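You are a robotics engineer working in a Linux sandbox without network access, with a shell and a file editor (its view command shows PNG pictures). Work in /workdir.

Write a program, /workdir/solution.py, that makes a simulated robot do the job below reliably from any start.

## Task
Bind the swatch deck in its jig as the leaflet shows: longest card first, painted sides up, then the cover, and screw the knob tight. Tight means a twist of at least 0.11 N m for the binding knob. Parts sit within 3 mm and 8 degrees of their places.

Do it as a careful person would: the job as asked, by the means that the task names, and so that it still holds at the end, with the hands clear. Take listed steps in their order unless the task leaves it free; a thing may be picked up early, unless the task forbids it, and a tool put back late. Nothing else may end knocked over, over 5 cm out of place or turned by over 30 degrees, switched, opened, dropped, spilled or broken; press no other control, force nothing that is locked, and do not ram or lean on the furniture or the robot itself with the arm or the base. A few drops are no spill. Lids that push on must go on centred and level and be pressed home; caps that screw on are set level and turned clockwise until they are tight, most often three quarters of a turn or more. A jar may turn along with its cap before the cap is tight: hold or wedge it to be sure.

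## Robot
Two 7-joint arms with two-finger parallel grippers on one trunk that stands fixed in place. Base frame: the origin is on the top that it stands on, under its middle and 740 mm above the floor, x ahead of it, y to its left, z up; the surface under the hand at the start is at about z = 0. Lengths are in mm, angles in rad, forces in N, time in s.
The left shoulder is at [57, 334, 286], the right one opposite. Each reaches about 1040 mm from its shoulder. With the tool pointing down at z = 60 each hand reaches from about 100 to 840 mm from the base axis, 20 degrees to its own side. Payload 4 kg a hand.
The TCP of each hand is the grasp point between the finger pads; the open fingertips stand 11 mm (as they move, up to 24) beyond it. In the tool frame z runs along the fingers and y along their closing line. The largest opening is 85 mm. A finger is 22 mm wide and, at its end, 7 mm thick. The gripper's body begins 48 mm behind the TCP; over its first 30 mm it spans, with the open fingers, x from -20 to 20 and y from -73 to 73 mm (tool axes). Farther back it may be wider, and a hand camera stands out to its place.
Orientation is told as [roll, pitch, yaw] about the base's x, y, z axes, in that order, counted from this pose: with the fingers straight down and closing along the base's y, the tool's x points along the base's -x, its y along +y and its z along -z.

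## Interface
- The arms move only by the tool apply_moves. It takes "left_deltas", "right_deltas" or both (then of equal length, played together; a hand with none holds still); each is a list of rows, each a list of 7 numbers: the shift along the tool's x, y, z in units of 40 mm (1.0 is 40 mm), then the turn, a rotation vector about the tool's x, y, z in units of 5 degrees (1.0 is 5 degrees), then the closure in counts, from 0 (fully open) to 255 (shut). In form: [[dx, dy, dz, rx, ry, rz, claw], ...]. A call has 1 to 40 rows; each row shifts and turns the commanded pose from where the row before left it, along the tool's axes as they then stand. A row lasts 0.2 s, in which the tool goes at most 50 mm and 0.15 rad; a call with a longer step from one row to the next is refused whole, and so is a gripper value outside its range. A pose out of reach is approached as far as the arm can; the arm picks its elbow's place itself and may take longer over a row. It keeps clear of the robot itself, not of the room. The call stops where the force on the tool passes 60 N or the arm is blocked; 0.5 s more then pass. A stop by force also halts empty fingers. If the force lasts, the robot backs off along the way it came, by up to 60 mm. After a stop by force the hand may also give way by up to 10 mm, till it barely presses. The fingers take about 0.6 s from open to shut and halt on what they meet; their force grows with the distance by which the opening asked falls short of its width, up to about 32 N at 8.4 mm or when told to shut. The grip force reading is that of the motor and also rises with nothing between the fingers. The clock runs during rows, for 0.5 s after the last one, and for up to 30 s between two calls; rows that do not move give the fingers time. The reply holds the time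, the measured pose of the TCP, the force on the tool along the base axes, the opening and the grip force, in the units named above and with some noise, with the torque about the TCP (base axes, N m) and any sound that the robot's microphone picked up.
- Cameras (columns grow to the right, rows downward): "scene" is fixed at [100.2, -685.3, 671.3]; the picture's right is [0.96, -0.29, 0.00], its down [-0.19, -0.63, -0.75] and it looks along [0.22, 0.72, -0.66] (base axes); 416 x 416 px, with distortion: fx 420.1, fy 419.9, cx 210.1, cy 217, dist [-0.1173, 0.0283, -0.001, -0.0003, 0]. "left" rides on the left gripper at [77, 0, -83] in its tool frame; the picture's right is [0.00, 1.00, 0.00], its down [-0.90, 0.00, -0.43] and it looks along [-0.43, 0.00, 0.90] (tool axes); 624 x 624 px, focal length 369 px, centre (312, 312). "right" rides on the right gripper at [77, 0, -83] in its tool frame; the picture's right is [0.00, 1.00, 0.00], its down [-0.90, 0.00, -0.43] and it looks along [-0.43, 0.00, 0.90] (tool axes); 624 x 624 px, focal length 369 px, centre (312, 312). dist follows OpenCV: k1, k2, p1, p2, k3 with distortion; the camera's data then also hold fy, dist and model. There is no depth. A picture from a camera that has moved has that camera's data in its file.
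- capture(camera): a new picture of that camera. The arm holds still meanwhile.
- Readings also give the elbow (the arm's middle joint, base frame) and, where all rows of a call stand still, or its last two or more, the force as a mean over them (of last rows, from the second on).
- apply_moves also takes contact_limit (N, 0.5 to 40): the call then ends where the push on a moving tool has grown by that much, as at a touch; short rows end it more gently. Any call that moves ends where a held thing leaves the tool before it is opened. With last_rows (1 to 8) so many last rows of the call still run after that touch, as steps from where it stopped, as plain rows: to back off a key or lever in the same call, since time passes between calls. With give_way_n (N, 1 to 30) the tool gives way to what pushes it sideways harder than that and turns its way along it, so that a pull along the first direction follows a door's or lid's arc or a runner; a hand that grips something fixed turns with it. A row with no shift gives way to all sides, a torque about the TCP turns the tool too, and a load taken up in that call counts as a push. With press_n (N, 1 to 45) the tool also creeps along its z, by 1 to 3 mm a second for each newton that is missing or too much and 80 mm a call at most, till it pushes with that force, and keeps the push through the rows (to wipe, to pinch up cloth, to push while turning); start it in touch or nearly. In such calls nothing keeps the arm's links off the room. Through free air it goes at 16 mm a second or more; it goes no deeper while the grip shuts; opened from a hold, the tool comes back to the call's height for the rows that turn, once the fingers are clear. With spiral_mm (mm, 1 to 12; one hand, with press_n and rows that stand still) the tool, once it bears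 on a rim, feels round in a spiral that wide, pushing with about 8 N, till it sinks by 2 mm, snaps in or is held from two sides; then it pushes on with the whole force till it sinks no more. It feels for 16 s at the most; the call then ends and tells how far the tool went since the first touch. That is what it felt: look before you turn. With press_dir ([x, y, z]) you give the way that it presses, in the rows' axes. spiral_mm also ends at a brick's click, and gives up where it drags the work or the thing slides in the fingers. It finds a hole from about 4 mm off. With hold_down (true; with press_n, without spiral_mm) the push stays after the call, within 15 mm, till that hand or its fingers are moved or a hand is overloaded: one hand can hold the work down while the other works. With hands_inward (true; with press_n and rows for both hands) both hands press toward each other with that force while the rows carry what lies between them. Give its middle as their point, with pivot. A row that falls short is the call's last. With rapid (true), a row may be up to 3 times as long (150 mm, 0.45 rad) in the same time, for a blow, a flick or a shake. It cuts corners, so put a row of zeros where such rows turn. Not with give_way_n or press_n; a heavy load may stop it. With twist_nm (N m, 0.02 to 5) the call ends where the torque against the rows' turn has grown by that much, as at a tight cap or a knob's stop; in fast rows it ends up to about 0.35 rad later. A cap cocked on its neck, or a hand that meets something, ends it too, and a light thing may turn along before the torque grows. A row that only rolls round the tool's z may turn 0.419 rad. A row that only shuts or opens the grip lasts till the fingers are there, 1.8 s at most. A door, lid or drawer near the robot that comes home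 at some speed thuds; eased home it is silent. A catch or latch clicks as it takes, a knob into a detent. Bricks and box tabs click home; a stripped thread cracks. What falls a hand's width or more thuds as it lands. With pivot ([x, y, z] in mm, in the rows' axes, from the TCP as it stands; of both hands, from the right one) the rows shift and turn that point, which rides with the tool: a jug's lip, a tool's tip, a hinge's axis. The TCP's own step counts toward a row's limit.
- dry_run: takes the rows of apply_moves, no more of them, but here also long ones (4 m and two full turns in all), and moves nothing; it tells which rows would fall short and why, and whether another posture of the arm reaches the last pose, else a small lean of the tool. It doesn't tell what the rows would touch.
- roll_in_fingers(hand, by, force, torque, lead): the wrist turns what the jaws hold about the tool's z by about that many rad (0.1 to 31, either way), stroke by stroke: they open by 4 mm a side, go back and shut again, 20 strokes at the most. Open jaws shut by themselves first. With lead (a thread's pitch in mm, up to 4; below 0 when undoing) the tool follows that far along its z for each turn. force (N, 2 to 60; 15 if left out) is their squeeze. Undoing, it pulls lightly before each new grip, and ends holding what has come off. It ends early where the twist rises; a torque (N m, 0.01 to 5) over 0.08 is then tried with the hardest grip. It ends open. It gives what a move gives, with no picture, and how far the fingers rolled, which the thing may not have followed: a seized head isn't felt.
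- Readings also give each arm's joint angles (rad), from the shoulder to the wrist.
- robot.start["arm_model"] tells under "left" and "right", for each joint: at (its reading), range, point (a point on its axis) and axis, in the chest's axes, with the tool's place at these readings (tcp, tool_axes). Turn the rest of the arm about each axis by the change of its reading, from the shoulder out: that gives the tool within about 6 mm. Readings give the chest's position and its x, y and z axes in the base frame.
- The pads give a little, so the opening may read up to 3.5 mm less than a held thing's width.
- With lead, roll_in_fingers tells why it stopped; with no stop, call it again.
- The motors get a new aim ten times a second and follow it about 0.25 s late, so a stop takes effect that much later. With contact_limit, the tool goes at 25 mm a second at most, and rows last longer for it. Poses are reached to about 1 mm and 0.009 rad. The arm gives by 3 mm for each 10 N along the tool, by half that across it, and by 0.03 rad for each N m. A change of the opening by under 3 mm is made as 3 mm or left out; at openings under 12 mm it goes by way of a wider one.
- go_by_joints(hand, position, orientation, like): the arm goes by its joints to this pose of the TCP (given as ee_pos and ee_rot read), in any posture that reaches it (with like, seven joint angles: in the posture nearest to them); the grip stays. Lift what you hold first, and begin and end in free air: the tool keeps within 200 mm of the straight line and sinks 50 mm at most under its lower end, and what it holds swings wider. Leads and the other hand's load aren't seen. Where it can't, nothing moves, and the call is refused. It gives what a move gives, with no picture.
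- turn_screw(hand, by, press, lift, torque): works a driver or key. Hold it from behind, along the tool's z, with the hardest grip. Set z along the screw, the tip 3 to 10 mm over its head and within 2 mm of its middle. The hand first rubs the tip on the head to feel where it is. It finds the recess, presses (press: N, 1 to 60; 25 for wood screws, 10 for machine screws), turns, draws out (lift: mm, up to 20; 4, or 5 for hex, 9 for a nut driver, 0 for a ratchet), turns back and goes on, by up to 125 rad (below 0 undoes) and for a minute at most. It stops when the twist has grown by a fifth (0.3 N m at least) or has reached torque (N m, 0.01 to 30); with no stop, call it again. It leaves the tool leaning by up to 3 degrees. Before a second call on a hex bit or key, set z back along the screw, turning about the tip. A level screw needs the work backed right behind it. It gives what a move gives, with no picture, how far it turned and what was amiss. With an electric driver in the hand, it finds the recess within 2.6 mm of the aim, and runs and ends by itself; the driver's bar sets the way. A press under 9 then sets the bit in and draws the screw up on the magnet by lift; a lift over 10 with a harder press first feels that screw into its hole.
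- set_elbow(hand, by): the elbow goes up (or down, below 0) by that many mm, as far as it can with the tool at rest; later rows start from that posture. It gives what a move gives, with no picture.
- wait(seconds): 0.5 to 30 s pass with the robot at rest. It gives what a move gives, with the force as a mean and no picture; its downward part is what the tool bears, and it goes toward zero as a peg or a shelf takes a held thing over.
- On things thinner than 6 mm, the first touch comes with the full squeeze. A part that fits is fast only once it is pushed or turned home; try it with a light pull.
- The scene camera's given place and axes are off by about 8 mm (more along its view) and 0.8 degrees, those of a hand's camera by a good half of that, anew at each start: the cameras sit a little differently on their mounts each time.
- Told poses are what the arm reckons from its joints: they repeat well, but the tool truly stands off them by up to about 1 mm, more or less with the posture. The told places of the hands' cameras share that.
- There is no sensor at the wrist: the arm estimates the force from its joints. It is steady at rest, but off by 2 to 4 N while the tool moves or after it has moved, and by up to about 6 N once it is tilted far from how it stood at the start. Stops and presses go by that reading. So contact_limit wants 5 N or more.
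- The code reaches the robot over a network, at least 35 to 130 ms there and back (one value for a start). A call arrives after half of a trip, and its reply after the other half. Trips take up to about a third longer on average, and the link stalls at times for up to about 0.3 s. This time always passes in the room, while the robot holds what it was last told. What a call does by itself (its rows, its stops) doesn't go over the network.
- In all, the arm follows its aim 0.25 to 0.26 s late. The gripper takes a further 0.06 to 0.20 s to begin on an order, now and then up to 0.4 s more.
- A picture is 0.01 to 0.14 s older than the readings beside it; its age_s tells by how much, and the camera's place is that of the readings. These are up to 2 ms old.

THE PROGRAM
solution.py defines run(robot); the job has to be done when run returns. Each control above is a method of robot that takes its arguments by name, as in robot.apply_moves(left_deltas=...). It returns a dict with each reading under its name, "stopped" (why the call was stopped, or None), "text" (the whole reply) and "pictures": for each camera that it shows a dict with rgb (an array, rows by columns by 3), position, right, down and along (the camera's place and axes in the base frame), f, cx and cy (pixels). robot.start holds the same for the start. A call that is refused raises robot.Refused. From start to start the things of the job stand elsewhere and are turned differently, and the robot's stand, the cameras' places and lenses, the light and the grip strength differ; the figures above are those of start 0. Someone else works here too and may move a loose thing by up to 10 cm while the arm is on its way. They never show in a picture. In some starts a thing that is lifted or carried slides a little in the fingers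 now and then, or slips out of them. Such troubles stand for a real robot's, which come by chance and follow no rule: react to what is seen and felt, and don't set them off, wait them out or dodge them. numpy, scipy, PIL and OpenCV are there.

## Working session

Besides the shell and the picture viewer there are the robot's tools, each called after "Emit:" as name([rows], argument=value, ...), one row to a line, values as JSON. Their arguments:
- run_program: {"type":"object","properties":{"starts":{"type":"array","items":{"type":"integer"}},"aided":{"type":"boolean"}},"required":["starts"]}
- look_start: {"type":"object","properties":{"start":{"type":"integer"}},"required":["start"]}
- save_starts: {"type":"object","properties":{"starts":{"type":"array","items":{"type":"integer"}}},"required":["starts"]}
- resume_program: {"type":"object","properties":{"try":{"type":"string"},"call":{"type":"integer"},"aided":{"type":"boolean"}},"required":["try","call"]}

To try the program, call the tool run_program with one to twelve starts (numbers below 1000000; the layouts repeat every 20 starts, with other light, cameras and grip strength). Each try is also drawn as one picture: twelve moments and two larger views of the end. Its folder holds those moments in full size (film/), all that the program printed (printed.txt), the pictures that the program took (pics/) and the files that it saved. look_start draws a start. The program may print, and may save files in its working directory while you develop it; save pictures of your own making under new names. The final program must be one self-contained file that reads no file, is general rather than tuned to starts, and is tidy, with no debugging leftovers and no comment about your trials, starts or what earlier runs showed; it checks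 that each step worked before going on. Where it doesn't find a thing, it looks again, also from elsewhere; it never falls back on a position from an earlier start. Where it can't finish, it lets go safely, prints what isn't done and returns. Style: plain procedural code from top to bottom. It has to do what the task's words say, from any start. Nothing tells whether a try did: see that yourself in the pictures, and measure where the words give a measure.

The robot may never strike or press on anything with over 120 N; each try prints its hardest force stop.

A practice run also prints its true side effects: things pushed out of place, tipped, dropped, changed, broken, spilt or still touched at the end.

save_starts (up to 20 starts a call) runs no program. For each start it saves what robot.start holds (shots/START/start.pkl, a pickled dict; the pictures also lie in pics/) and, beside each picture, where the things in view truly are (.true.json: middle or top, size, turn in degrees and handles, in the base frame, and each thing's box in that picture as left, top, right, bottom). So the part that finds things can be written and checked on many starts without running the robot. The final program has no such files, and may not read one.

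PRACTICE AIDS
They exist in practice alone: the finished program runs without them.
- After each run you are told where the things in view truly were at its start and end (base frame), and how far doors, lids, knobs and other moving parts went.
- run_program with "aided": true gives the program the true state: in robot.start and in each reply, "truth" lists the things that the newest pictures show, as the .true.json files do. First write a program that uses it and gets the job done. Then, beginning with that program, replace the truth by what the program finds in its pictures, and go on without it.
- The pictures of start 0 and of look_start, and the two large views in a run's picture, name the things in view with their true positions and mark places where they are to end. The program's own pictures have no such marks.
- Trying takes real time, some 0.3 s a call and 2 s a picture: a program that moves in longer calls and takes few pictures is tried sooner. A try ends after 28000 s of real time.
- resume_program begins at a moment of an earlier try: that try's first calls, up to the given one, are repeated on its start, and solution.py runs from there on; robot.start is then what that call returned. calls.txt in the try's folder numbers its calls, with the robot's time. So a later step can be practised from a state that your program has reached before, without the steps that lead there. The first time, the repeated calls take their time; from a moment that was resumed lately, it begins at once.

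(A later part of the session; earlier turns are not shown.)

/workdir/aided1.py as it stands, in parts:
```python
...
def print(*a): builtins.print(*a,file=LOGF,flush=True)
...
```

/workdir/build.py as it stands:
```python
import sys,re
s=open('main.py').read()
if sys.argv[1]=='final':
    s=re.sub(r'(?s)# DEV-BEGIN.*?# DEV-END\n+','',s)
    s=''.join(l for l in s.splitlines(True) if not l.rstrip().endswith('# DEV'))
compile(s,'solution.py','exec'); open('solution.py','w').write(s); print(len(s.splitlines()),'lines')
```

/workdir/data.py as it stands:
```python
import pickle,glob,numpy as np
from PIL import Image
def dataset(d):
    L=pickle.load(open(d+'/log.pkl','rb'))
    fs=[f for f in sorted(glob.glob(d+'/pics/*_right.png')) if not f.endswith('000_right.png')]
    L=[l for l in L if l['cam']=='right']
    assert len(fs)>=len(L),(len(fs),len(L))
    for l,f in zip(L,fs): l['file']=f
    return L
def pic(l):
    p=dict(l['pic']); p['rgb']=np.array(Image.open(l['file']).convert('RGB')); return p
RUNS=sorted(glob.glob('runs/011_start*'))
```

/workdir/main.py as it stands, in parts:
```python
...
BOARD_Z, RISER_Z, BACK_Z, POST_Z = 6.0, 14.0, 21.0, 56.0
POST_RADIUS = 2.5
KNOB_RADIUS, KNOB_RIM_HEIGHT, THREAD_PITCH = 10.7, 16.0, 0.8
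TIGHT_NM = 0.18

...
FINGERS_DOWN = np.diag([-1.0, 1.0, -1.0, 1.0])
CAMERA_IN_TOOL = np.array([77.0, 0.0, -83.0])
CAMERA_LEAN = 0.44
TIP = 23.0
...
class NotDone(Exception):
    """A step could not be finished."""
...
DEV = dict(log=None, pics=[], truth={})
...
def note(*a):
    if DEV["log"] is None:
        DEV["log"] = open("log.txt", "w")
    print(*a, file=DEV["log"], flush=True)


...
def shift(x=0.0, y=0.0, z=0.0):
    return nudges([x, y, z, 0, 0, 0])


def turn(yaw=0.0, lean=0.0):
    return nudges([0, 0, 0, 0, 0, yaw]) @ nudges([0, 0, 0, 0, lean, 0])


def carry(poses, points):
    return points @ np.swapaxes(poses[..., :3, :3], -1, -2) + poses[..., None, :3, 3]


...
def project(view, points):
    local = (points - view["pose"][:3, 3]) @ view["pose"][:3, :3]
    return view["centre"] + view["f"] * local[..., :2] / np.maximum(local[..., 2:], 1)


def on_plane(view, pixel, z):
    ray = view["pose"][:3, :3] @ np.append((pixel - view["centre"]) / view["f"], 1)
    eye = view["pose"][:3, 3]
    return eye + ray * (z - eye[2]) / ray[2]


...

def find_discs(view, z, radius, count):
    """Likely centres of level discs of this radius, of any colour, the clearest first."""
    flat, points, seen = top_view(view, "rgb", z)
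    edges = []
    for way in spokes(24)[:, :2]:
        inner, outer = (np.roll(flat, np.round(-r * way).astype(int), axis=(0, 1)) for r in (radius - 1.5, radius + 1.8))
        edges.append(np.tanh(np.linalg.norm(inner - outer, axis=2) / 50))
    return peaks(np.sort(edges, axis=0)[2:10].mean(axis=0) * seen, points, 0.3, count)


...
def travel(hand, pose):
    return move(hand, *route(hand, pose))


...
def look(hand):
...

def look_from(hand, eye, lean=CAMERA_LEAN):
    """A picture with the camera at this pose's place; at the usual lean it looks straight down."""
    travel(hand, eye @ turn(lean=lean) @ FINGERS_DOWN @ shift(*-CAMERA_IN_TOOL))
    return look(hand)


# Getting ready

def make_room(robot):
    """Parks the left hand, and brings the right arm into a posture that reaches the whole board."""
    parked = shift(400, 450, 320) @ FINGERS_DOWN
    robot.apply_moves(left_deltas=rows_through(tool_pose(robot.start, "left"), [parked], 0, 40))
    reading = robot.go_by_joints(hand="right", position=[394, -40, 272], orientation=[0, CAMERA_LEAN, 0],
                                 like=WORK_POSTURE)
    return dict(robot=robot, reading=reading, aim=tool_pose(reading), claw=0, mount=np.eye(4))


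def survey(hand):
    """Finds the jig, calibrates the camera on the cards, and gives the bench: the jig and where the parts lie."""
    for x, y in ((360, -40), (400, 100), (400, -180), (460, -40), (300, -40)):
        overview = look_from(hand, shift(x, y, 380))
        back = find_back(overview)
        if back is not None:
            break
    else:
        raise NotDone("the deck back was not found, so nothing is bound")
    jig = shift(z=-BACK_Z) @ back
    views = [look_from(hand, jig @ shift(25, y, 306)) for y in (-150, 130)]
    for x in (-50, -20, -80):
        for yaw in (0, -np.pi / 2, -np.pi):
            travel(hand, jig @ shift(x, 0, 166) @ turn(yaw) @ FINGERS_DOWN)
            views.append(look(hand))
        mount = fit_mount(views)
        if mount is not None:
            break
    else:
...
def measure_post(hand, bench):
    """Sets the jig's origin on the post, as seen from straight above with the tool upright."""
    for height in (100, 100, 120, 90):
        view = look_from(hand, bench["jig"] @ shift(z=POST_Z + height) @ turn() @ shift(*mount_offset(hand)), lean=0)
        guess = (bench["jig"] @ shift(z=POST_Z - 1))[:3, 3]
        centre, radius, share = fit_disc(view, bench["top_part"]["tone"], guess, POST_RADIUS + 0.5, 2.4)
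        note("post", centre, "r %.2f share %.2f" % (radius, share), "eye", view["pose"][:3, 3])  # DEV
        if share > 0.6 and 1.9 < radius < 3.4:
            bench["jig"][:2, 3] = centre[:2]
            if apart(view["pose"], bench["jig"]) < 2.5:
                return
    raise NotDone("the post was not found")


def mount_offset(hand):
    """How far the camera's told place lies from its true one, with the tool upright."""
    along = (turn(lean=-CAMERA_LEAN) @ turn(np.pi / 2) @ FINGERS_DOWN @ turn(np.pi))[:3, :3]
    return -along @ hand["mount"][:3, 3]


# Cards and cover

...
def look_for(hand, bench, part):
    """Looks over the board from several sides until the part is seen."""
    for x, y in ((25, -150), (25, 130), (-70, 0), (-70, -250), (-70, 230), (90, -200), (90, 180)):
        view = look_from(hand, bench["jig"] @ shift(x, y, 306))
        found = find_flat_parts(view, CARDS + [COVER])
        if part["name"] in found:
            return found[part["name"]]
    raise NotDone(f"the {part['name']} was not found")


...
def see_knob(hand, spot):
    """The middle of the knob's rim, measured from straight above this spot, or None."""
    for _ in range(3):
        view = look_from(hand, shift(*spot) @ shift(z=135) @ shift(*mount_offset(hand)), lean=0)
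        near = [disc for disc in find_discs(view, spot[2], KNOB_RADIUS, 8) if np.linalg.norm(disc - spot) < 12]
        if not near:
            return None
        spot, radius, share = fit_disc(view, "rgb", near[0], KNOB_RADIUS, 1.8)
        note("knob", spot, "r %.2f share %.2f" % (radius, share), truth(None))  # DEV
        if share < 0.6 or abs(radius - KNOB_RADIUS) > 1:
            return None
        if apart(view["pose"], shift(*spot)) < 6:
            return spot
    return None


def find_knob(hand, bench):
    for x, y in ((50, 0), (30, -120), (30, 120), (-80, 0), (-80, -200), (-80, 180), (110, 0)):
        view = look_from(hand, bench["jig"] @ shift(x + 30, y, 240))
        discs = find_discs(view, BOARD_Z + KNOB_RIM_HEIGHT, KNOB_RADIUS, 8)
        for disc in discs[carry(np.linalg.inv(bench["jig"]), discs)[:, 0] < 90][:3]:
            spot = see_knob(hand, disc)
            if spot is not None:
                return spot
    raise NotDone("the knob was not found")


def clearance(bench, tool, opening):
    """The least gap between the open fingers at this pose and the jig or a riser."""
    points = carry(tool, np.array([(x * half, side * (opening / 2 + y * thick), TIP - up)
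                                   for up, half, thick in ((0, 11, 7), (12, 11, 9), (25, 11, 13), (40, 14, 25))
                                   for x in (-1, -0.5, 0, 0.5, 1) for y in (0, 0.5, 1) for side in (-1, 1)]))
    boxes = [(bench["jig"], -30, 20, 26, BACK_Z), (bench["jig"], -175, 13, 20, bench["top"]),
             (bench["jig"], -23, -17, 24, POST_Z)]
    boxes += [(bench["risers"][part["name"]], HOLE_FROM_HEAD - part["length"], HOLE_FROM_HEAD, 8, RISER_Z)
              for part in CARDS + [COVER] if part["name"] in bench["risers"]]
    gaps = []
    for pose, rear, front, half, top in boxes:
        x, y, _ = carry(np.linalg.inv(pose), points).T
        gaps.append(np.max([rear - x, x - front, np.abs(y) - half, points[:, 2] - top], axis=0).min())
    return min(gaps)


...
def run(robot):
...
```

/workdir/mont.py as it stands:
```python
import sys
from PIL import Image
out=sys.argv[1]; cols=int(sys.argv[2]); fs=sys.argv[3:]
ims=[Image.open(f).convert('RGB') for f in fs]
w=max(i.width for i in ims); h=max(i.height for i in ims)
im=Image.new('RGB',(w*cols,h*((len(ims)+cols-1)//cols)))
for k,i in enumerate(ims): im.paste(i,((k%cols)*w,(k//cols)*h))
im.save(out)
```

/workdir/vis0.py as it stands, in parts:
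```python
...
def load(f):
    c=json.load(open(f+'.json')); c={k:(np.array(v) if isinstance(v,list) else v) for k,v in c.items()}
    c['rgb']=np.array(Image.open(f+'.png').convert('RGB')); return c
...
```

```bash
cd /workdir && cut -c1-230 runs/013_start0/log.txt | head -50; echo ...; sed -n '/===== square/,$p' runs/013_start0/log.txt | cut -c1-260
```

```text
  pic 0 t 6.2
  pic 1 t 9.4
   MOVE [490.86 121.32 198.11] rpy [-0.   25.21 -0.81] err [ -0.08 -19.92  -0.58] [-1.96 -5.   -0.08] [-0.4, -1.2, -1.3] None
  pic 2 t 13.2
  pic 3 t 17.0
  pic 4 t 21.7
  pic 5 t 26.4
mount [-1.23 -3.25  1.12] [  7.53   5.52 -11.33] rms 0.11 n 35
jig rough [423.78  -6.58   0.  ] rpy [ 0.   0.  -0.4]
jig fine [425.24  -6.78  21.  ] rpy [0.   0.   0.13] 0.8970808 TRUE [348.0, -7.0, 37.0] yaw -90.0 tilt 0 z [18.0, 56.0]
jig [425.24  -6.78   0.  ] rpy [0.   0.   0.13] found 14
  pic 6 t 35.4
post [425.46  -7.    55.  ] r 2.55 share 1.00 eye [424.96  -7.44 155.79]
===== 170 mm card
  pic 7 t 38.4
lying [477.17  77.36  15.5 ] rpy [-0.    0.52  0.17] score 1.00 share 1.00 TRUE [404.0, 77.0, 15.0] yaw -90.0 tilt 0 z [14.0, 16.0]
grip 36.0 31.5 lean 0.0
  pic 8 t 46.3
held 0.2 [425.77  -6.95  74.11] rpy [-0.03 -0.56  0.12] change [0.72 0.09 0.03] rpy [-0.03 -0.39 -0.04] score 1.00 share 0.96 TRUE [352.0, -7.0, 73.0] yaw -90.0 tilt 1 z [71.0, 75.0]
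  pic 9 t 50.0
held 0.2 [424.58  -6.59  53.04] rpy [ 0.06 -0.05  0.12] change [-0.46 -0.26  0.19] rpy [-0.02 -0.01 -0.  ] score 1.00 share 0.97 TRUE [351.0, -7.0, 52.0] yaw -90.0 tilt 0 z [51.0, 53.0]
hole - post [-0.88  0.41 53.04] force [-0.1, -1.7, 0.3] lowest 27.4
  pic 10 t 57.5
stacked [-0.97 -0.27  0.79] rpy [-0.08  0.51 -0.03] score 0.96 share 0.94 TRUE [351.0, -7.0, 23.0] yaw -90.0 tilt 0 z [22.0, 24.0]
===== 162 mm card
  pic 11 t 60.5
lying [ 373.52 -156.73   15.94] rpy [0.01 0.43 0.15] score 1.00 share 0.99 TRUE [304.0, -157.0, 15.0] yaw -90.0 tilt 0 z [14.0, 16.0]
grip 36.0 31.0 lean 0.0
  pic 12 t 68.6
held 0.2 [426.23  -7.77  74.03] rpy [-2.11 -0.23  0.15] change [ 0.4  -0.77  0.  ] rpy [-1.83 -0.25 -0.  ] score 1.00 share 0.96 TRUE [357.0, -8.0, 73.0] yaw -90.0 tilt 2 z [71.0, 75.0]
  pic 13 t 72.2
held 0.2 [425.34  -7.45  52.94] rpy [-0.18  0.23  0.22] change [ 0.12  0.31 -0.09] rpy [-0.08  0.06  0.09] score 1.00 share 0.98 TRUE [356.0, -8.0, 52.0] yaw -90.0 tilt 0 z [51.0, 54.0]
hole - post [-0.12 -0.45 52.94] force [-2.2, -0.8, 0.7] lowest 30.1
  pic 14 t 79.8
stacked [-0.44 -0.12  0.75] rpy [-0.03  0.61  0.05] score 0.95 share 0.97 TRUE [356.0, -7.0, 25.0] yaw -90.0 tilt 0 z [24.0, 26.0]
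===== 154 mm card
  pic 15 t 83.6
lying [ 477.83 -288.74   15.73] rpy [-0.    0.45  0.12] score 1.00 share 0.99 TRUE [412.0, -289.0, 15.0] yaw -90.0 tilt 0 z [14.0, 16.0]
grip 36.0 31.5 lean 0.0
  pic 16 t 92.7
held 0.2 [425.84  -7.32  75.14] rpy [-1.44 -0.55  0.09] change [ 0.13 -0.35  0.74] rpy [-1.67 -0.31 -0.03] score 0.99 share 0.96 TRUE [361.0, -7.0, 74.0] yaw -90.0 tilt 2 z [71.0, 76.0]
  pic 17 t 96.4
held 0.2 [425.16  -6.77  53.54] rpy [0.03 0.09 0.18] change [ 0.08 -0.06 -0.09] rpy [-0.02  0.01 -0.02] score 1.00 share 0.98 TRUE [360.0, -7.0, 53.0] yaw -90.0 tilt 0 z [52.0, 54.0]
hole - post [-0.3   0.23 53.54] force [-1.9, -1.7, -1.0] lowest 32.1
  pic 18 t 103.8
stacked [0.12 0.28 1.22] rpy [-0.05  1.55  0.08] score 0.95 share 0.93 TRUE [360.0, -7.0, 27.0] yaw -90.0 tilt 0 z [26.0, 28.0]
===== 146 mm card
  pic 19 t 107.2
lying [476.88 209.34  15.96] rpy [-0.    0.64  0.16] score 1.00 share 0.99 TRUE [416.0, 209.0, 15.0] yaw -90.0 tilt 0 z [14.0, 16.0]
grip 36.0 31.7 lean 0.0
...
===== square
squeeze 36.0 19.2 [0.0, 0.9, 0.1]
  pic 64 t 354.5
post [425.29  -7.52  55.  ] r 2.65 share 0.94 eye [426.36  -7.83 155.58]
===== knob
   MOVE [539.6   -7.26 132.11] rpy [ 0.   25.21  0.13] err [ 2.   -0.74 -0.71] [-2.68 -2.    5.71] [-0.8, 0.4, -0.8] stopped in row 6 (right hand): the arm was blocked (forearm on something outside); the commanded pose is now the measured one
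  pic 65 t 357.7
  pic 66 t 361.2
knob [340.04 -17.38  22.  ] r 10.40 share 0.67 TRUE [491.0, 25.0, 15.0] yaw 166.0 tilt 0 z [6.0, 23.0]
knob grasp [340.04 -17.38  34.  ] rpy [0. 0. 0.] clearance -12.688015314404884
   MOVE [340.04 -17.38  34.  ] rpy [0. 0. 0.] err [ -0.06   0.38 -31.8 ] [-7.   -1.98 -5.01] [-2.6, -0.1, 0.3] stopped in row 6 (right hand): the force on the tool changed by as much as was asked; the commanded pose now lies on the row's line, as far along as 
   MOVE [539.6   -7.26 132.11] rpy [ 0.   25.21  0.13] err [15.23 -3.4   6.18] [7.15 5.02 3.87] [0.1, -1.3, -3.2] stopped in row 8 (right hand): the arm was blocked (forearm on something outside); the commanded pose is now the measured one
  pic 67 t 369.8
  pic 68 t 373.5
knob [339.97 -17.13  22.  ] r 10.44 share 0.69 TRUE [491.0, 25.0, 15.0] yaw 166.0 tilt 0 z [6.0, 23.0]
knob grasp [339.97 -17.13  34.  ] rpy [0. 0. 0.] clearance -12.433235232825252
   MOVE [339.97 -17.13  34.  ] rpy [0. 0. 0.] err [  0.37  -0.27 -31.8 ] [-2.  0.  0.] [-1.5, -1.5, 1.2] stopped in row 6 (right hand): the force on the tool changed by as much as was asked; the commanded pose now lies on the row's line, as far along as the to
   MOVE [539.6   -7.26 132.11] rpy [ 0.   25.21  0.13] err [ 3.44 -0.63  1.85] [ 4.15 -0.   -2.43] [-0.6, -0.3, -2.8] stopped in row 8 (right hand): the arm was blocked (forearm on something outside); the commanded pose is now the measured one
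  pic 69 t 381.3
  pic 70 t 384.7
knob [330.74 -16.07  22.  ] r 11.27 share 0.75 TRUE [491.0, 25.0, 15.0] yaw 166.0 tilt 0 z [6.0, 23.0]
  pic 71 t 387.2
knob [322.44 -17.12  22.  ] r 10.42 share 0.71 TRUE [491.0, 25.0, 15.0] yaw 166.0 tilt 0 z [6.0, 23.0]
  pic 72 t 390.1
knob [323.21 -16.98  22.  ] r 10.33 share 0.71 TRUE [491.0, 25.0, 15.0] yaw 166.0 tilt 0 z [6.0, 23.0]
knob grasp [323.21 -16.98  34.  ] rpy [0. 0. 0.] clearance -12.245439738334879
   MOVE [323.21 -16.98  34.  ] rpy [0. 0. 0.] err [ -0.29   0.08 -27.8 ] [-2.  2.  2.] [0.1, -0.2, -0.3] stopped in row 7 (right hand): the force on the tool changed by as much as was asked; the commanded pose now lies on the row's line, as far along as the to
   MOVE [539.6   -7.26 132.11] rpy [ 0.   25.21  0.13] err [15.7  -3.    5.63] [ 4.29  3.   -0.63] [-1.6, -0.2, -0.8] stopped in row 8 (right hand): the arm was blocked (forearm on something outside); the commanded pose is now the measured one
  pic 73 t 399.0
  pic 74 t 402.5
knob [330.59 -16.5   22.  ] r 10.85 share 0.79 TRUE [491.0, 25.0, 15.0] yaw 166.0 tilt 0 z [6.0, 23.0]
  pic 75 t 405.1
knob [322.91 -15.73  22.  ] r 10.32 share 0.56 TRUE [491.0, 25.0, 15.0] yaw 166.0 tilt 0 z [6.0, 23.0]
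  pic 76 t 407.8
knob [330.31   1.73  22.  ] r 10.62 share 0.67 TRUE [491.0, 25.0, 15.0] yaw 166.0 tilt 0 z [6.0, 23.0]
  pic 77 t 410.3
knob [322.41   1.56  22.  ] r 10.37 share 0.71 TRUE [491.0, 25.0, 15.0] yaw 166.0 tilt 0 z [6.0, 23.0]
  pic 78 t 412.9
knob [323.52   1.72  22.  ] r 10.45 share 0.73 TRUE [491.0, 25.0, 15.0] yaw 166.0 tilt 0 z [6.0, 23.0]
knob grasp [323.52   1.72  34.  ] rpy [0. 0. 0.] clearance -12.505823271585845
   MOVE [323.52   1.72  34.  ] rpy [0. 0. 0.] err [ -0.28  -0.12 -27.8 ] [1. 0. 0.] [-0.5, -0.7, 3.5] stopped in row 6 (right hand): the force on the tool changed by as much as was asked; the commanded pose now lies on the row's line, as far along as the tool 
```

View /workdir/runs/013_start0/film.png

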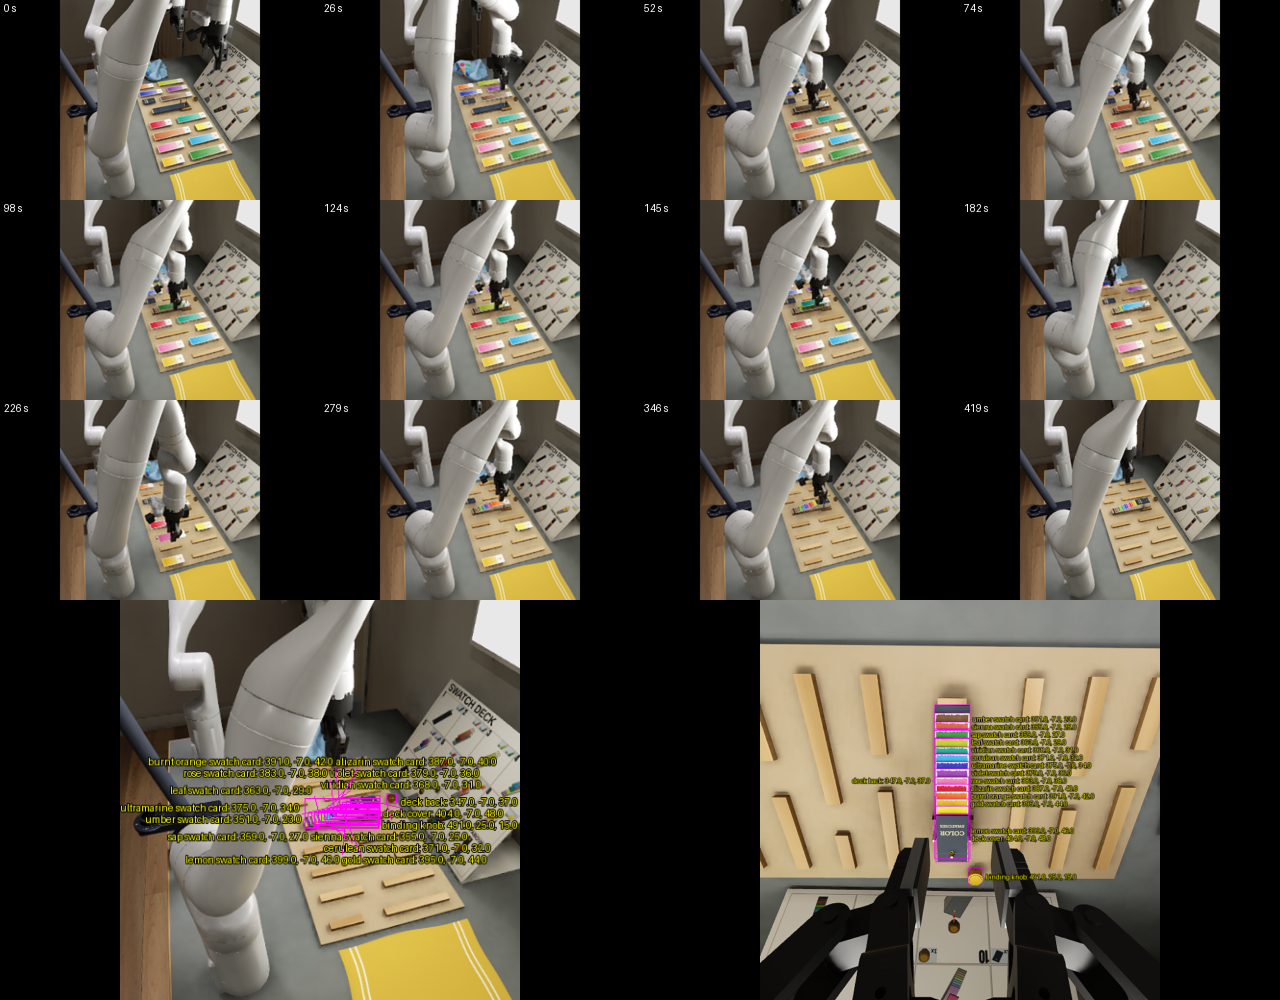

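```bash
cd /workdir && ls runs/013_start0/pics | tail -32 | head -12; ls runs/013_start0/film; grep -n "blocked" runs/013_start0/calls.txt | head -3; cat shots/0/pics/*scene*.true.json | head -c 600
```

```text
372_right.json
372_right.png
381_right.json
381_right.png
384_right.json
384_right.png
387_right.json
387_right.png
394_right.json
394_right.png
397_right.json
397_right.png
00_0s.png
01_26s.png
02_52s.png
03_74s.png
04_98s.png
05_124s.png
06_145s.png
07_182s.png
08_226s.png
09_279s.png
10_346s.png
11_419s.png
{"time_s": 0.0, "things": [{"name": "umber swatch card", "centre": [404.0, 77.0, 15.0], "size": [36.0, 170.0, 2.0], "yaw": -90.0, "tilt": 0, "foot_top_z": [14.0, 16.0], "box": [207, 190, 276, 211]}, {"name": "sienna swatch card", "centre": [304.0, -157.0, 15.0], "size": [36.0, 162.0, 2.0], "yaw": -90.0, "tilt": 0, "foot_top_z": [14.0, 16.0], "box": [193, 262, 274, 292]}, {"name": "sap swatch card", "centre": [412.0, -289.0, 15.0], "size": [36.0, 154.0, 2.0], "yaw": -90.0, "tilt": 0, "foot_top_z": [14.0, 16.0], "box": [268, 298, 350, 332]}, {"name": "leaf swatch card", "centre": [416.0, 209.0, 
```

```bash
cd /workdir && python3 - <<'EOF'
import pickle,numpy as np
s=pickle.load(open('shots/0/start.pkl','rb'))
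m=s['arm_model']['right']
print(type(m)); 
for k,v in (m.items() if isinstance(m,dict) else enumerate(m)): print(k,v)
print([k for k in s])
EOF
python3 mont.py m.png 5 shots/{0,1,2,3,4,5,6,7,8,9}/pics/*scene.png
```

```text
<class 'dict'>
at [-0.01012, 0.33301, -0.6641, 1.44461, 0.2042, 1.43326, 2.48727]
range [[-3.05433, 3.05433], [-2.19911, 2.19911], [-3.05433, 3.05433], [0.03491, 2.53073], [-3.05433, 3.05433], [-2.04204, 2.04204], [-3.05433, 3.05433]]
point [[60.0, -330.0, -128.3], [59.9, -335.4, 0.0], [128.6, -342.4, 198.9], [193.8, -338.1, 399.0], [353.8, -207.2, 371.8], [436.9, -143.2, 357.4], [436.9, -142.9, 189.9]]
axis [[0.0, 0.0, 1.0], [0.0101, 1.0, 0.0], [-0.3269, 0.0033, -0.9451], [-0.5745, 0.7933, 0.2015], [-0.7856, -0.6035, 0.1364], [-0.6092, 0.793, 0.0006], [-0.0002, -0.0009, 1.0]]
slides [False, False, False, False, False, False, False]
tcp [436.9, -142.8, 47.9]
tool_axes [[-1.0, -0.0008, -0.0002], [-0.0008, 1.0, 0.0009], [0.0002, 0.0009, -1.0]]
['stopped', 'text', 'time', 'left_ee_pos', 'left_ee_rot', 'left_wrist_force', 'left_torque', 'left_gripper_width', 'left_grasp_force', 'left_joint angles', 'left_elbow', 'right_ee_pos', 'right_ee_rot', 'right_wrist_force', 'right_torque', 'right_gripper_width', 'right_grasp_force', 'right_joint angles', 'right_elbow', 'chest position', 'chest axes', 'pictures', 'arm_model']
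```

View /workdir/m.png

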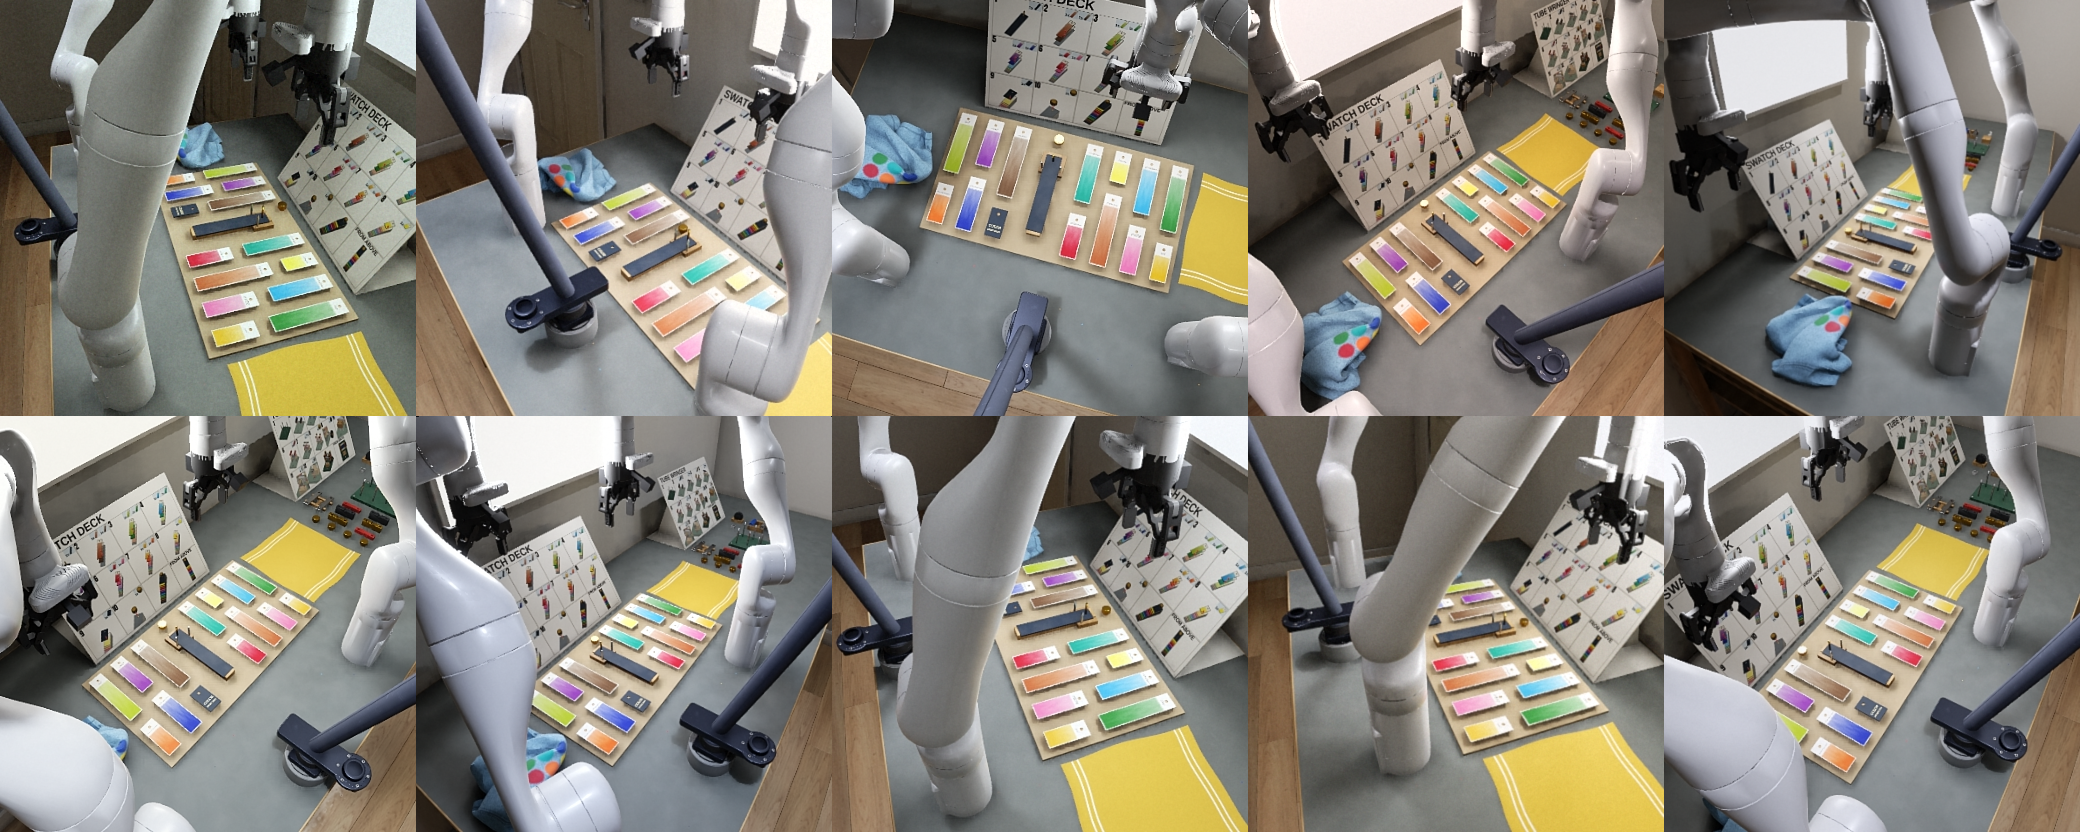

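```bash
cd /workdir && cat vis0.py | head -50; python3 - <<'EOF'
import pickle,numpy as np,cv2,json,glob
from PIL import Image
tiles=[]
for k in [0,2,3,5,6,7,9,13,15,16]:
    s=pickle.load(open(f'shots/{k}/start.pkl','rb'))
    p=s['pictures']['scene']
    tr=json.load(open(glob.glob(f'shots/{k}/pics/*scene.true.json')[0]))['things']
    um=[t for t in tr if t['name'].startswith('umber')]
    x,y=np.mgrid[900:300:-2,500:-900:-2]
    P=np.stack([x,y,0*x],-1).reshape(-1,3).astype(float)
    R=np.array([p['right'],p['down'],p['along']]); L=(P-p['position'])@R.T
    K=np.array([[p['f'],0,p['cx']],[0,p.get('fy',p['f']),p['cy']],[0,0,1]])
    uv=cv2.projectPoints(L,np.zeros(3),np.zeros(3),K,np.array(p.get('dist',[0]*5),float))[0].reshape(x.shape+(2,)).astype(np.float32)
    im=cv2.remap(np.array(p['rgb']),uv,None,cv2.INTER_LINEAR)
    im=np.clip(im*1.6,0,255).astype(np.uint8)
    for xx in (600,700,800): cv2.line(im,(0,(900-xx)//2),(700,(900-xx)//2),(255,0,0),1); cv2.putText(im,str(xx),(0,(900-xx)//2-2),0,0.4,(255,255,0))
    cv2.putText(im,f"{k} post {um[0]['centre'][0]+21 if um else None}",(200,15),0,0.5,(0,255,0))
    tiles.append(im)
Image.fromarray(np.vstack([np.hstack(tiles[i:i+2]) for i in range(0,10,2)])).save('m.png')
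EOF
```

```text
import json,numpy as np,cv2
from PIL import Image
def load(f):
    c=json.load(open(f+'.json')); c={k:(np.array(v) if isinstance(v,list) else v) for k,v in c.items()}
    c['rgb']=np.array(Image.open(f+'.png').convert('RGB')); return c
def proj(c,P):
    d=np.asarray(P,float)-c['position']; z=d@c['along']
    return np.stack([c['cx']+c['f']*(d@c['right'])/z,c['cy']+c['f']*(d@c['down'])/z],-1)
def ray(c,u,v):
    d=c['along']+(u-c['cx'])/c['f']*c['right']+(v-c['cy'])/c['f']*c['down']; return d/np.linalg.norm(d)
def plane(c,o,a,b,na,nb,s,grid=10):
    # rows along a, cols along b
    i,j=np.mgrid[0:int(na*s),0:int(nb*s)]
    P=np.array(o)+i[...,None]/s*np.array(a)+j[...,None]/s*np.array(b)
    uv=proj(c,P).astype(np.float32)-0.5
    im=cv2.remap(c['rgb'],uv[...,0],uv[...,1],cv2.INTER_CUBIC)
    if grid:
        for k in range(0,int(na),grid): im[int(k*s),::4]=(255,0,0)
        for k in range(0,int(nb),grid): im[::4,int(k*s)]=(255,0,0)
    return im
```

View /workdir/m.png

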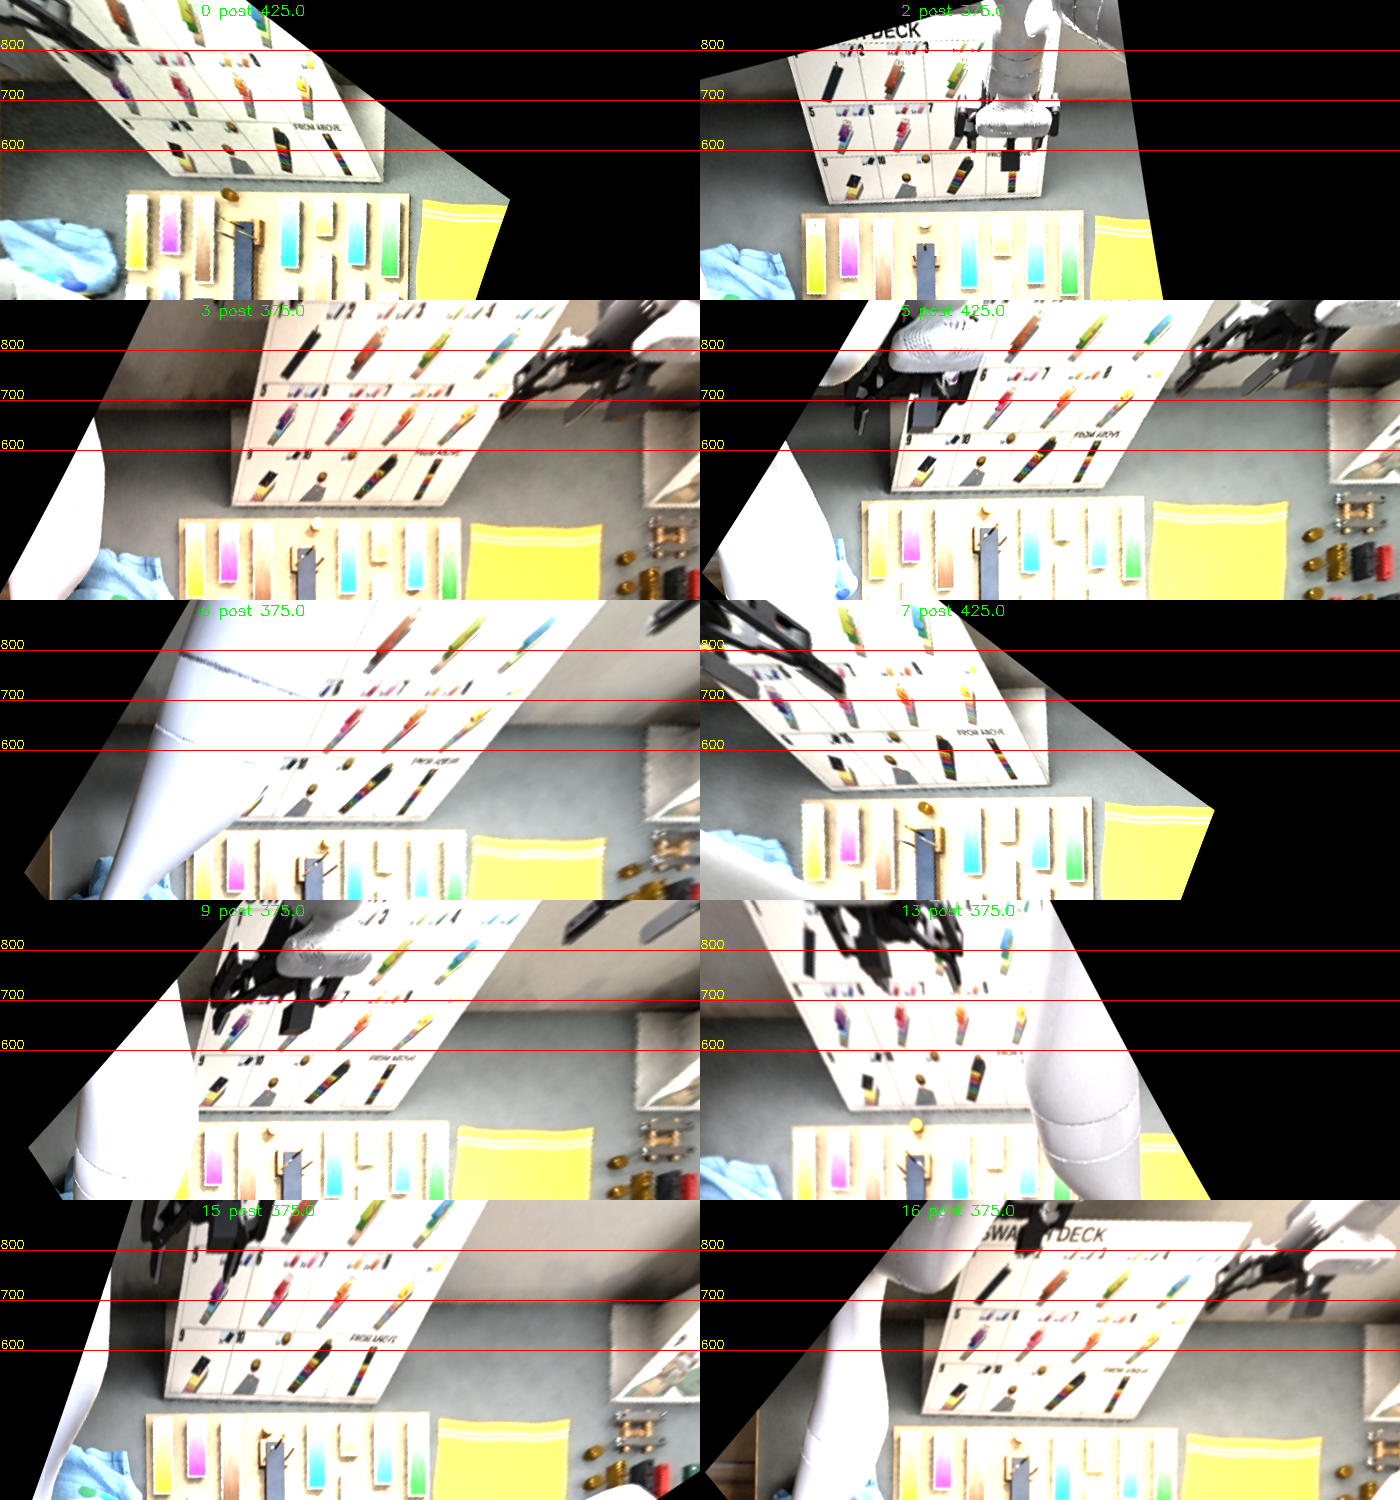

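```bash
cd /workdir
python3 - <<'EOF'
from data import *
L=dataset('runs/013_start0')
import subprocess
subprocess.run(['python3','mont.py','m.png','3']+[L[i]['file'] for i in (63,64,65)])
EOF
```

```text
(no output)
```

View /workdir/m.png

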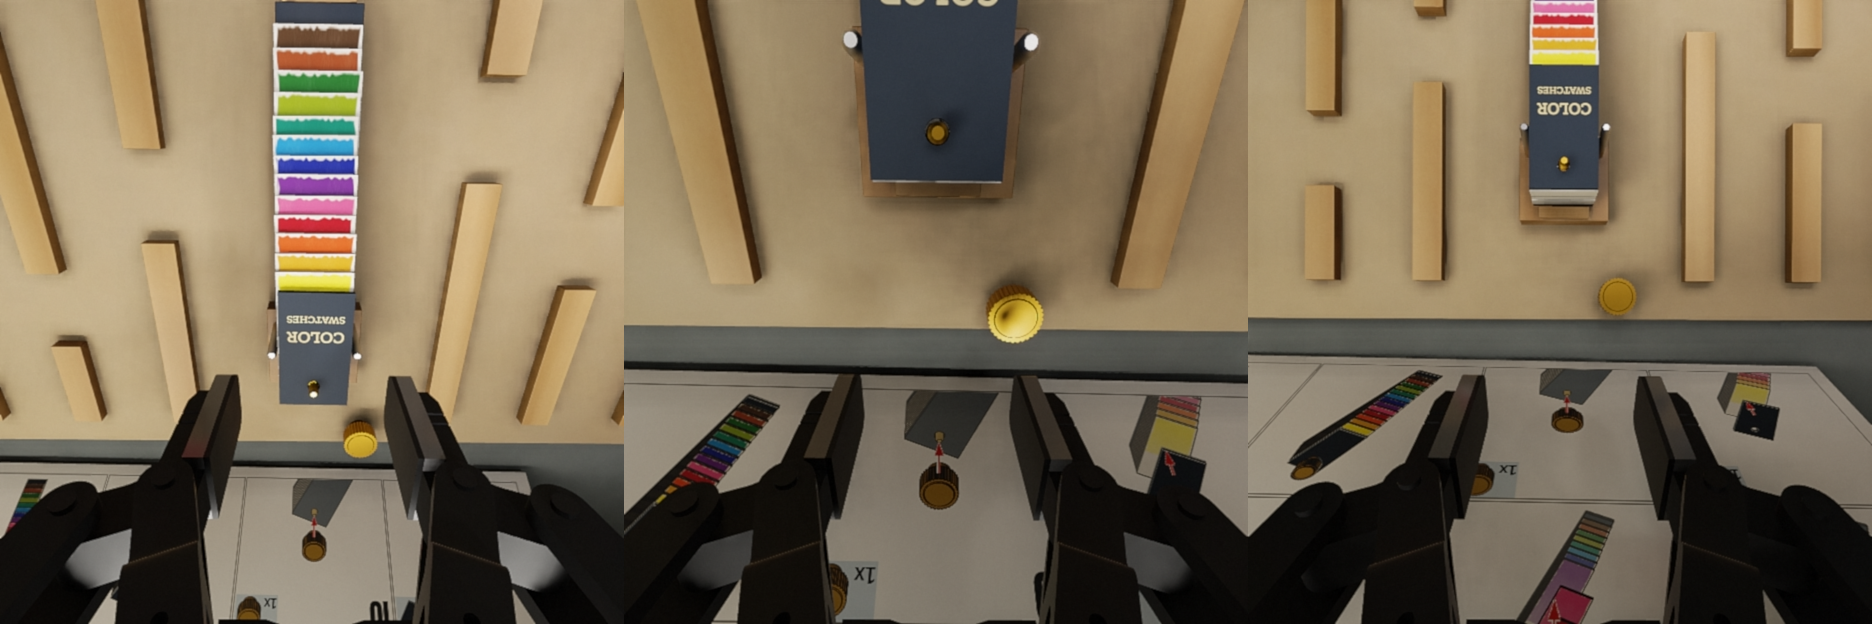

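```bash
cd /workdir && python3 - <<'EOF'
s=open('main.py').read()
a=s.index("def look_from(hand"); b=s.index("# Getting ready")
s=s[:a]+'''def look_from(hand, eye, lean=CAMERA_LEAN):
    """A picture with the camera at this pose's place; at the usual lean it looks straight down."""
    tool = eye @ turn(lean=lean) @ FINGERS_DOWN @ np.linalg.inv(CAMERA_IN_TOOL @ hand["mount"])
    tool[:3, :3] = (eye @ turn(lean=lean) @ FINGERS_DOWN)[:3, :3]
    travel(hand, tool)
    return look(hand)


'''+s[b:]
s=s[:a]+'''def look_from(hand, eye, lean=CAMERA_LEAN):
    """A picture with the camera at this pose's place; at the usual lean it looks straight down."""
    camera = (CAMERA_IN_TOOL @ hand["mount"])[:3, 3]
    travel(hand, eye @ turn(lean=lean) @ FINGERS_DOWN @ shift(*-camera))
    return look(hand)


'''+s[s.index("# Getting ready"):]
s=s.replace('''CAMERA_IN_TOOL = np.array([77.0, 0.0, -83.0])
''','''CAMERA_IN_TOOL = np.array([[0, -0.9, -0.43, 77], [1, 0, 0, 0], [0, -0.43, 0.9, -83], [0, 0, 0, 1]])
''')
a=s.index("def mount_offset"); b=s.index("# Cards and cover")
s=s[:a]+s[b:]
s=s.replace('''bench["jig"] @ shift(z=POST_Z + height) @ turn() @ shift(*mount_offset(hand)), lean=0)''','''bench["jig"] @ shift(z=POST_Z + height), lean=0)''')
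s=s.replace('''look_from(hand, shift(*spot) @ shift(z=135) @ shift(*mount_offset(hand)), lean=0)''','''look_from(hand, shift(*spot) @ shift(z=150) @ turn(-np.pi / 2), lean=0)''')
s=s.replace('''def find_discs(view, z, radius, count):''','''def find_discs(view, z, radius):''').replace("points, 0.3, count)","points, 0.3, 60)").replace("KNOB_RADIUS, 8)","KNOB_RADIUS)")
a=s.index("def find_knob("); b=s.index("def clearance")
s=s[:a]+'''def on_open_board(view, bench, spot):
    """Whether a spot lies short of the leaflet, and the line of sight to it misses the deck."""
    sight = np.array([on_plane(view, project(view, spot), z) for z in (spot[2], POST_Z)])
    x, y, _ = carry(np.linalg.inv(bench["jig"]), sight).T
    return x[0] < LEAFLET_X and not np.any((np.abs(x + 78) < 100) & (np.abs(y) < 27))


def find_knob(hand, bench):
    for x, y in ((0, 0), (0, -130), (0, 130), (-100, -60), (-100, 60), (-60, -240), (-60, 210)):
        view = look_from(hand, bench["jig"] @ shift(x, y, 260))
        discs = find_discs(view, BOARD_Z + KNOB_RIM_HEIGHT, KNOB_RADIUS)
        for disc in [disc for disc in discs if on_open_board(view, bench, disc)][:2]:
            note("candidate", disc)  # DEV
            spot = see_knob(hand, disc)
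            if spot is not None:
                return spot
    raise NotDone("the knob was not found")


'''+s[b:]
s=s.replace("POST_RADIUS = 2.5\n","POST_RADIUS = 2.5\nLEAFLET_X = 90.0\n")
s=s.replace("((360, -40), (400, 100), (400, -180), (460, -40), (300, -40))","((340, -40), (340, 80), (340, -180), (280, -40))")
s=s.replace("position=[394, -40, 272]","position=[374, -40, 272]")
s=s.replace("jig @ shift(25, y, 306)) for y in (-150, 130)","jig @ shift(10, y, 306)) for y in (-150, 110)")
s=s.replace("((25, -150), (25, 130), (-70, 0), (-70, -250), (-70, 230), (90, -200), (90, 180))","((10, -150), (10, 110), (-70, 0), (-70, -250), (-70, 200))")
open('main.py','w').write(s)
EOF
python3 build.py dev
```

```text
796 lines
```

Emit:
run_program(starts=[1,13], aided=true)

```text
start 1: the program ran to its end; ended at 563 s after 375 calls; force stops 0; side effects: none; picture: runs/014_start1/film.png
truly, at the start (base frame, mm): umber swatch card middle [304.0, 127.0, 15.0], turned -90.0 degrees; sienna swatch card middle [204.0, -107.0, 15.0], turned -90.0 degrees; sap swatch card middle [312.0, -239.0, 15.0], turned -90.0 degrees; leaf swatch card middle [316.0, 259.0, 15.0], turned -90.0 degrees; viridian swatch card middle [320.0, -41.0, 15.0], turned -90.0 degrees; cerulean swatch card middle [324.0, -173.0, 15.0], turned -90.0 degrees; ultramarine swatch card middle [184.0, 193.0, 15.0], turned -90.0 degrees; violet swatch card middle [332.0, 193.0, 15.0], turned -90.0 degrees; rose swatch card middle [176.0, -173.0, 15.0], turned -90.0 degrees; alizarin swatch card middle [172.0, -41.0, 15.0], turned -90.0 degrees; burnt orange swatch card middle [168.0, 259.0, 15.0], turned -90.0 degrees; lemon swatch card middle [352.0, -107.0, 15.0], turned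 -90.0 degrees; deck cover middle [157.0, 127.0, 16.0], turned -90.0 degrees; binding knob middle [346.0, 84.0, 15.0], turned 0.0 degrees; swatch leaflet middle [522.0, 19.0, 133.0], turned -90.0 degrees; deck back middle [248.0, 43.0, 37.0], turned -90.0 degrees
truly, at the end (base frame, mm): umber swatch card middle [251.0, 42.0, 23.0], turned -89.0 degrees; sienna swatch card middle [255.0, 42.0, 25.0], turned -89.0 degrees; sap swatch card middle [260.0, 42.0, 27.0], turned -90.0 degrees; leaf swatch card middle [263.0, 42.0, 29.0], turned -90.0 degrees; viridian swatch card middle [267.0, 42.0, 31.0], turned -90.0 degrees; cerulean swatch card middle [272.0, 42.0, 33.0], turned -90.0 degrees; ultramarine swatch card middle [275.0, 42.0, 35.0], turned -90.0 degrees; violet swatch card middle [279.0, 42.0, 37.0], turned -90.0 degrees; rose swatch card middle [284.0, 42.0, 39.0], turned -90.0 degrees; alizarin swatch card middle [288.0, 42.0, 41.0], turned -90.0 degrees; burnt orange swatch card middle [291.0, 42.0, 43.0], turned -90.0 degrees; gold swatch card middle [296.0, 42.0, 45.0], turned -90.0 degrees; lemon swatch card middle [299.0, 42.0, 47.0], turned -90.0 degrees; deck cover middle [305.0, 42.0, 49.0], turned -90.0 degrees; binding knob middle [325.0, 43.0, 59.0], turned 35.0 degrees; deck back middle [248.0, 42.0, 37.0], turned -89.0 degrees
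The deck is bound and the knob is tight.

start 13: the program ran to its end; ended at 555 s after 369 calls; force stops 0; side effects: none; picture: runs/014_start13/film.png
truly, at the start (base frame, mm): umber swatch card middle [354.0, 127.0, 15.0], turned -90.0 degrees; sienna swatch card middle [254.0, -107.0, 15.0], turned -90.0 degrees; sap swatch card middle [362.0, -239.0, 15.0], turned -90.0 degrees; leaf swatch card middle [366.0, 259.0, 15.0], turned -90.0 degrees; viridian swatch card middle [370.0, -41.0, 15.0], turned -90.0 degrees; cerulean swatch card middle [374.0, -173.0, 15.0], turned -90.0 degrees; ultramarine swatch card middle [234.0, 193.0, 15.0], turned -90.0 degrees; violet swatch card middle [382.0, 193.0, 15.0], turned -90.0 degrees; rose swatch card middle [226.0, -173.0, 15.0], turned -90.0 degrees; alizarin swatch card middle [222.0, -41.0, 15.0], turned -90.0 degrees; burnt orange swatch card middle [218.0, 259.0, 15.0], turned -90.0 degrees; gold swatch card middle [214.0, -239.0, 15.0], turned -90.0 degrees; lemon swatch card middle [402.0, -107.0, 15.0], turned -90.0 degrees; deck cover middle [207.0, 127.0, 16.0], turned -90.0 degrees; binding knob middle [445.0, 39.0, 15.0], turned -135.0 degrees; swatch leaflet middle [583.0, -32.0, 133.0], turned -90.0 degrees
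truly, at the end (base frame, mm): umber swatch card middle [302.0, 42.0, 23.0], turned -90.0 degrees; sienna swatch card middle [306.0, 42.0, 25.0], turned -90.0 degrees; sap swatch card middle [310.0, 43.0, 27.0], turned -90.0 degrees; leaf swatch card middle [314.0, 43.0, 29.0], turned -90.0 degrees; viridian swatch card middle [318.0, 43.0, 31.0], turned -90.0 degrees; cerulean swatch card middle [322.0, 43.0, 33.0], turned -90.0 degrees; ultramarine swatch card middle [326.0, 43.0, 35.0], turned -90.0 degrees; violet swatch card middle [330.0, 43.0, 37.0], turned -90.0 degrees; rose swatch card middle [334.0, 43.0, 39.0], turned -90.0 degrees; alizarin swatch card middle [338.0, 43.0, 41.0], turned -90.0 degrees; burnt orange swatch card middle [342.0, 43.0, 43.0], turned -90.0 degrees; gold swatch card middle [346.0, 43.0, 45.0], turned -90.0 degrees; lemon swatch card middle [350.0, 43.0, 47.0], turned -90.0 degrees; deck cover middle [355.0, 43.0, 49.0], turned -90.0 degrees; binding knob middle [375.0, 43.0, 59.0], turned 78.0 degrees; deck back middle [298.0, 43.0, 37.0], turned -90.0 degrees
The deck is bound and the knob is tight.
```

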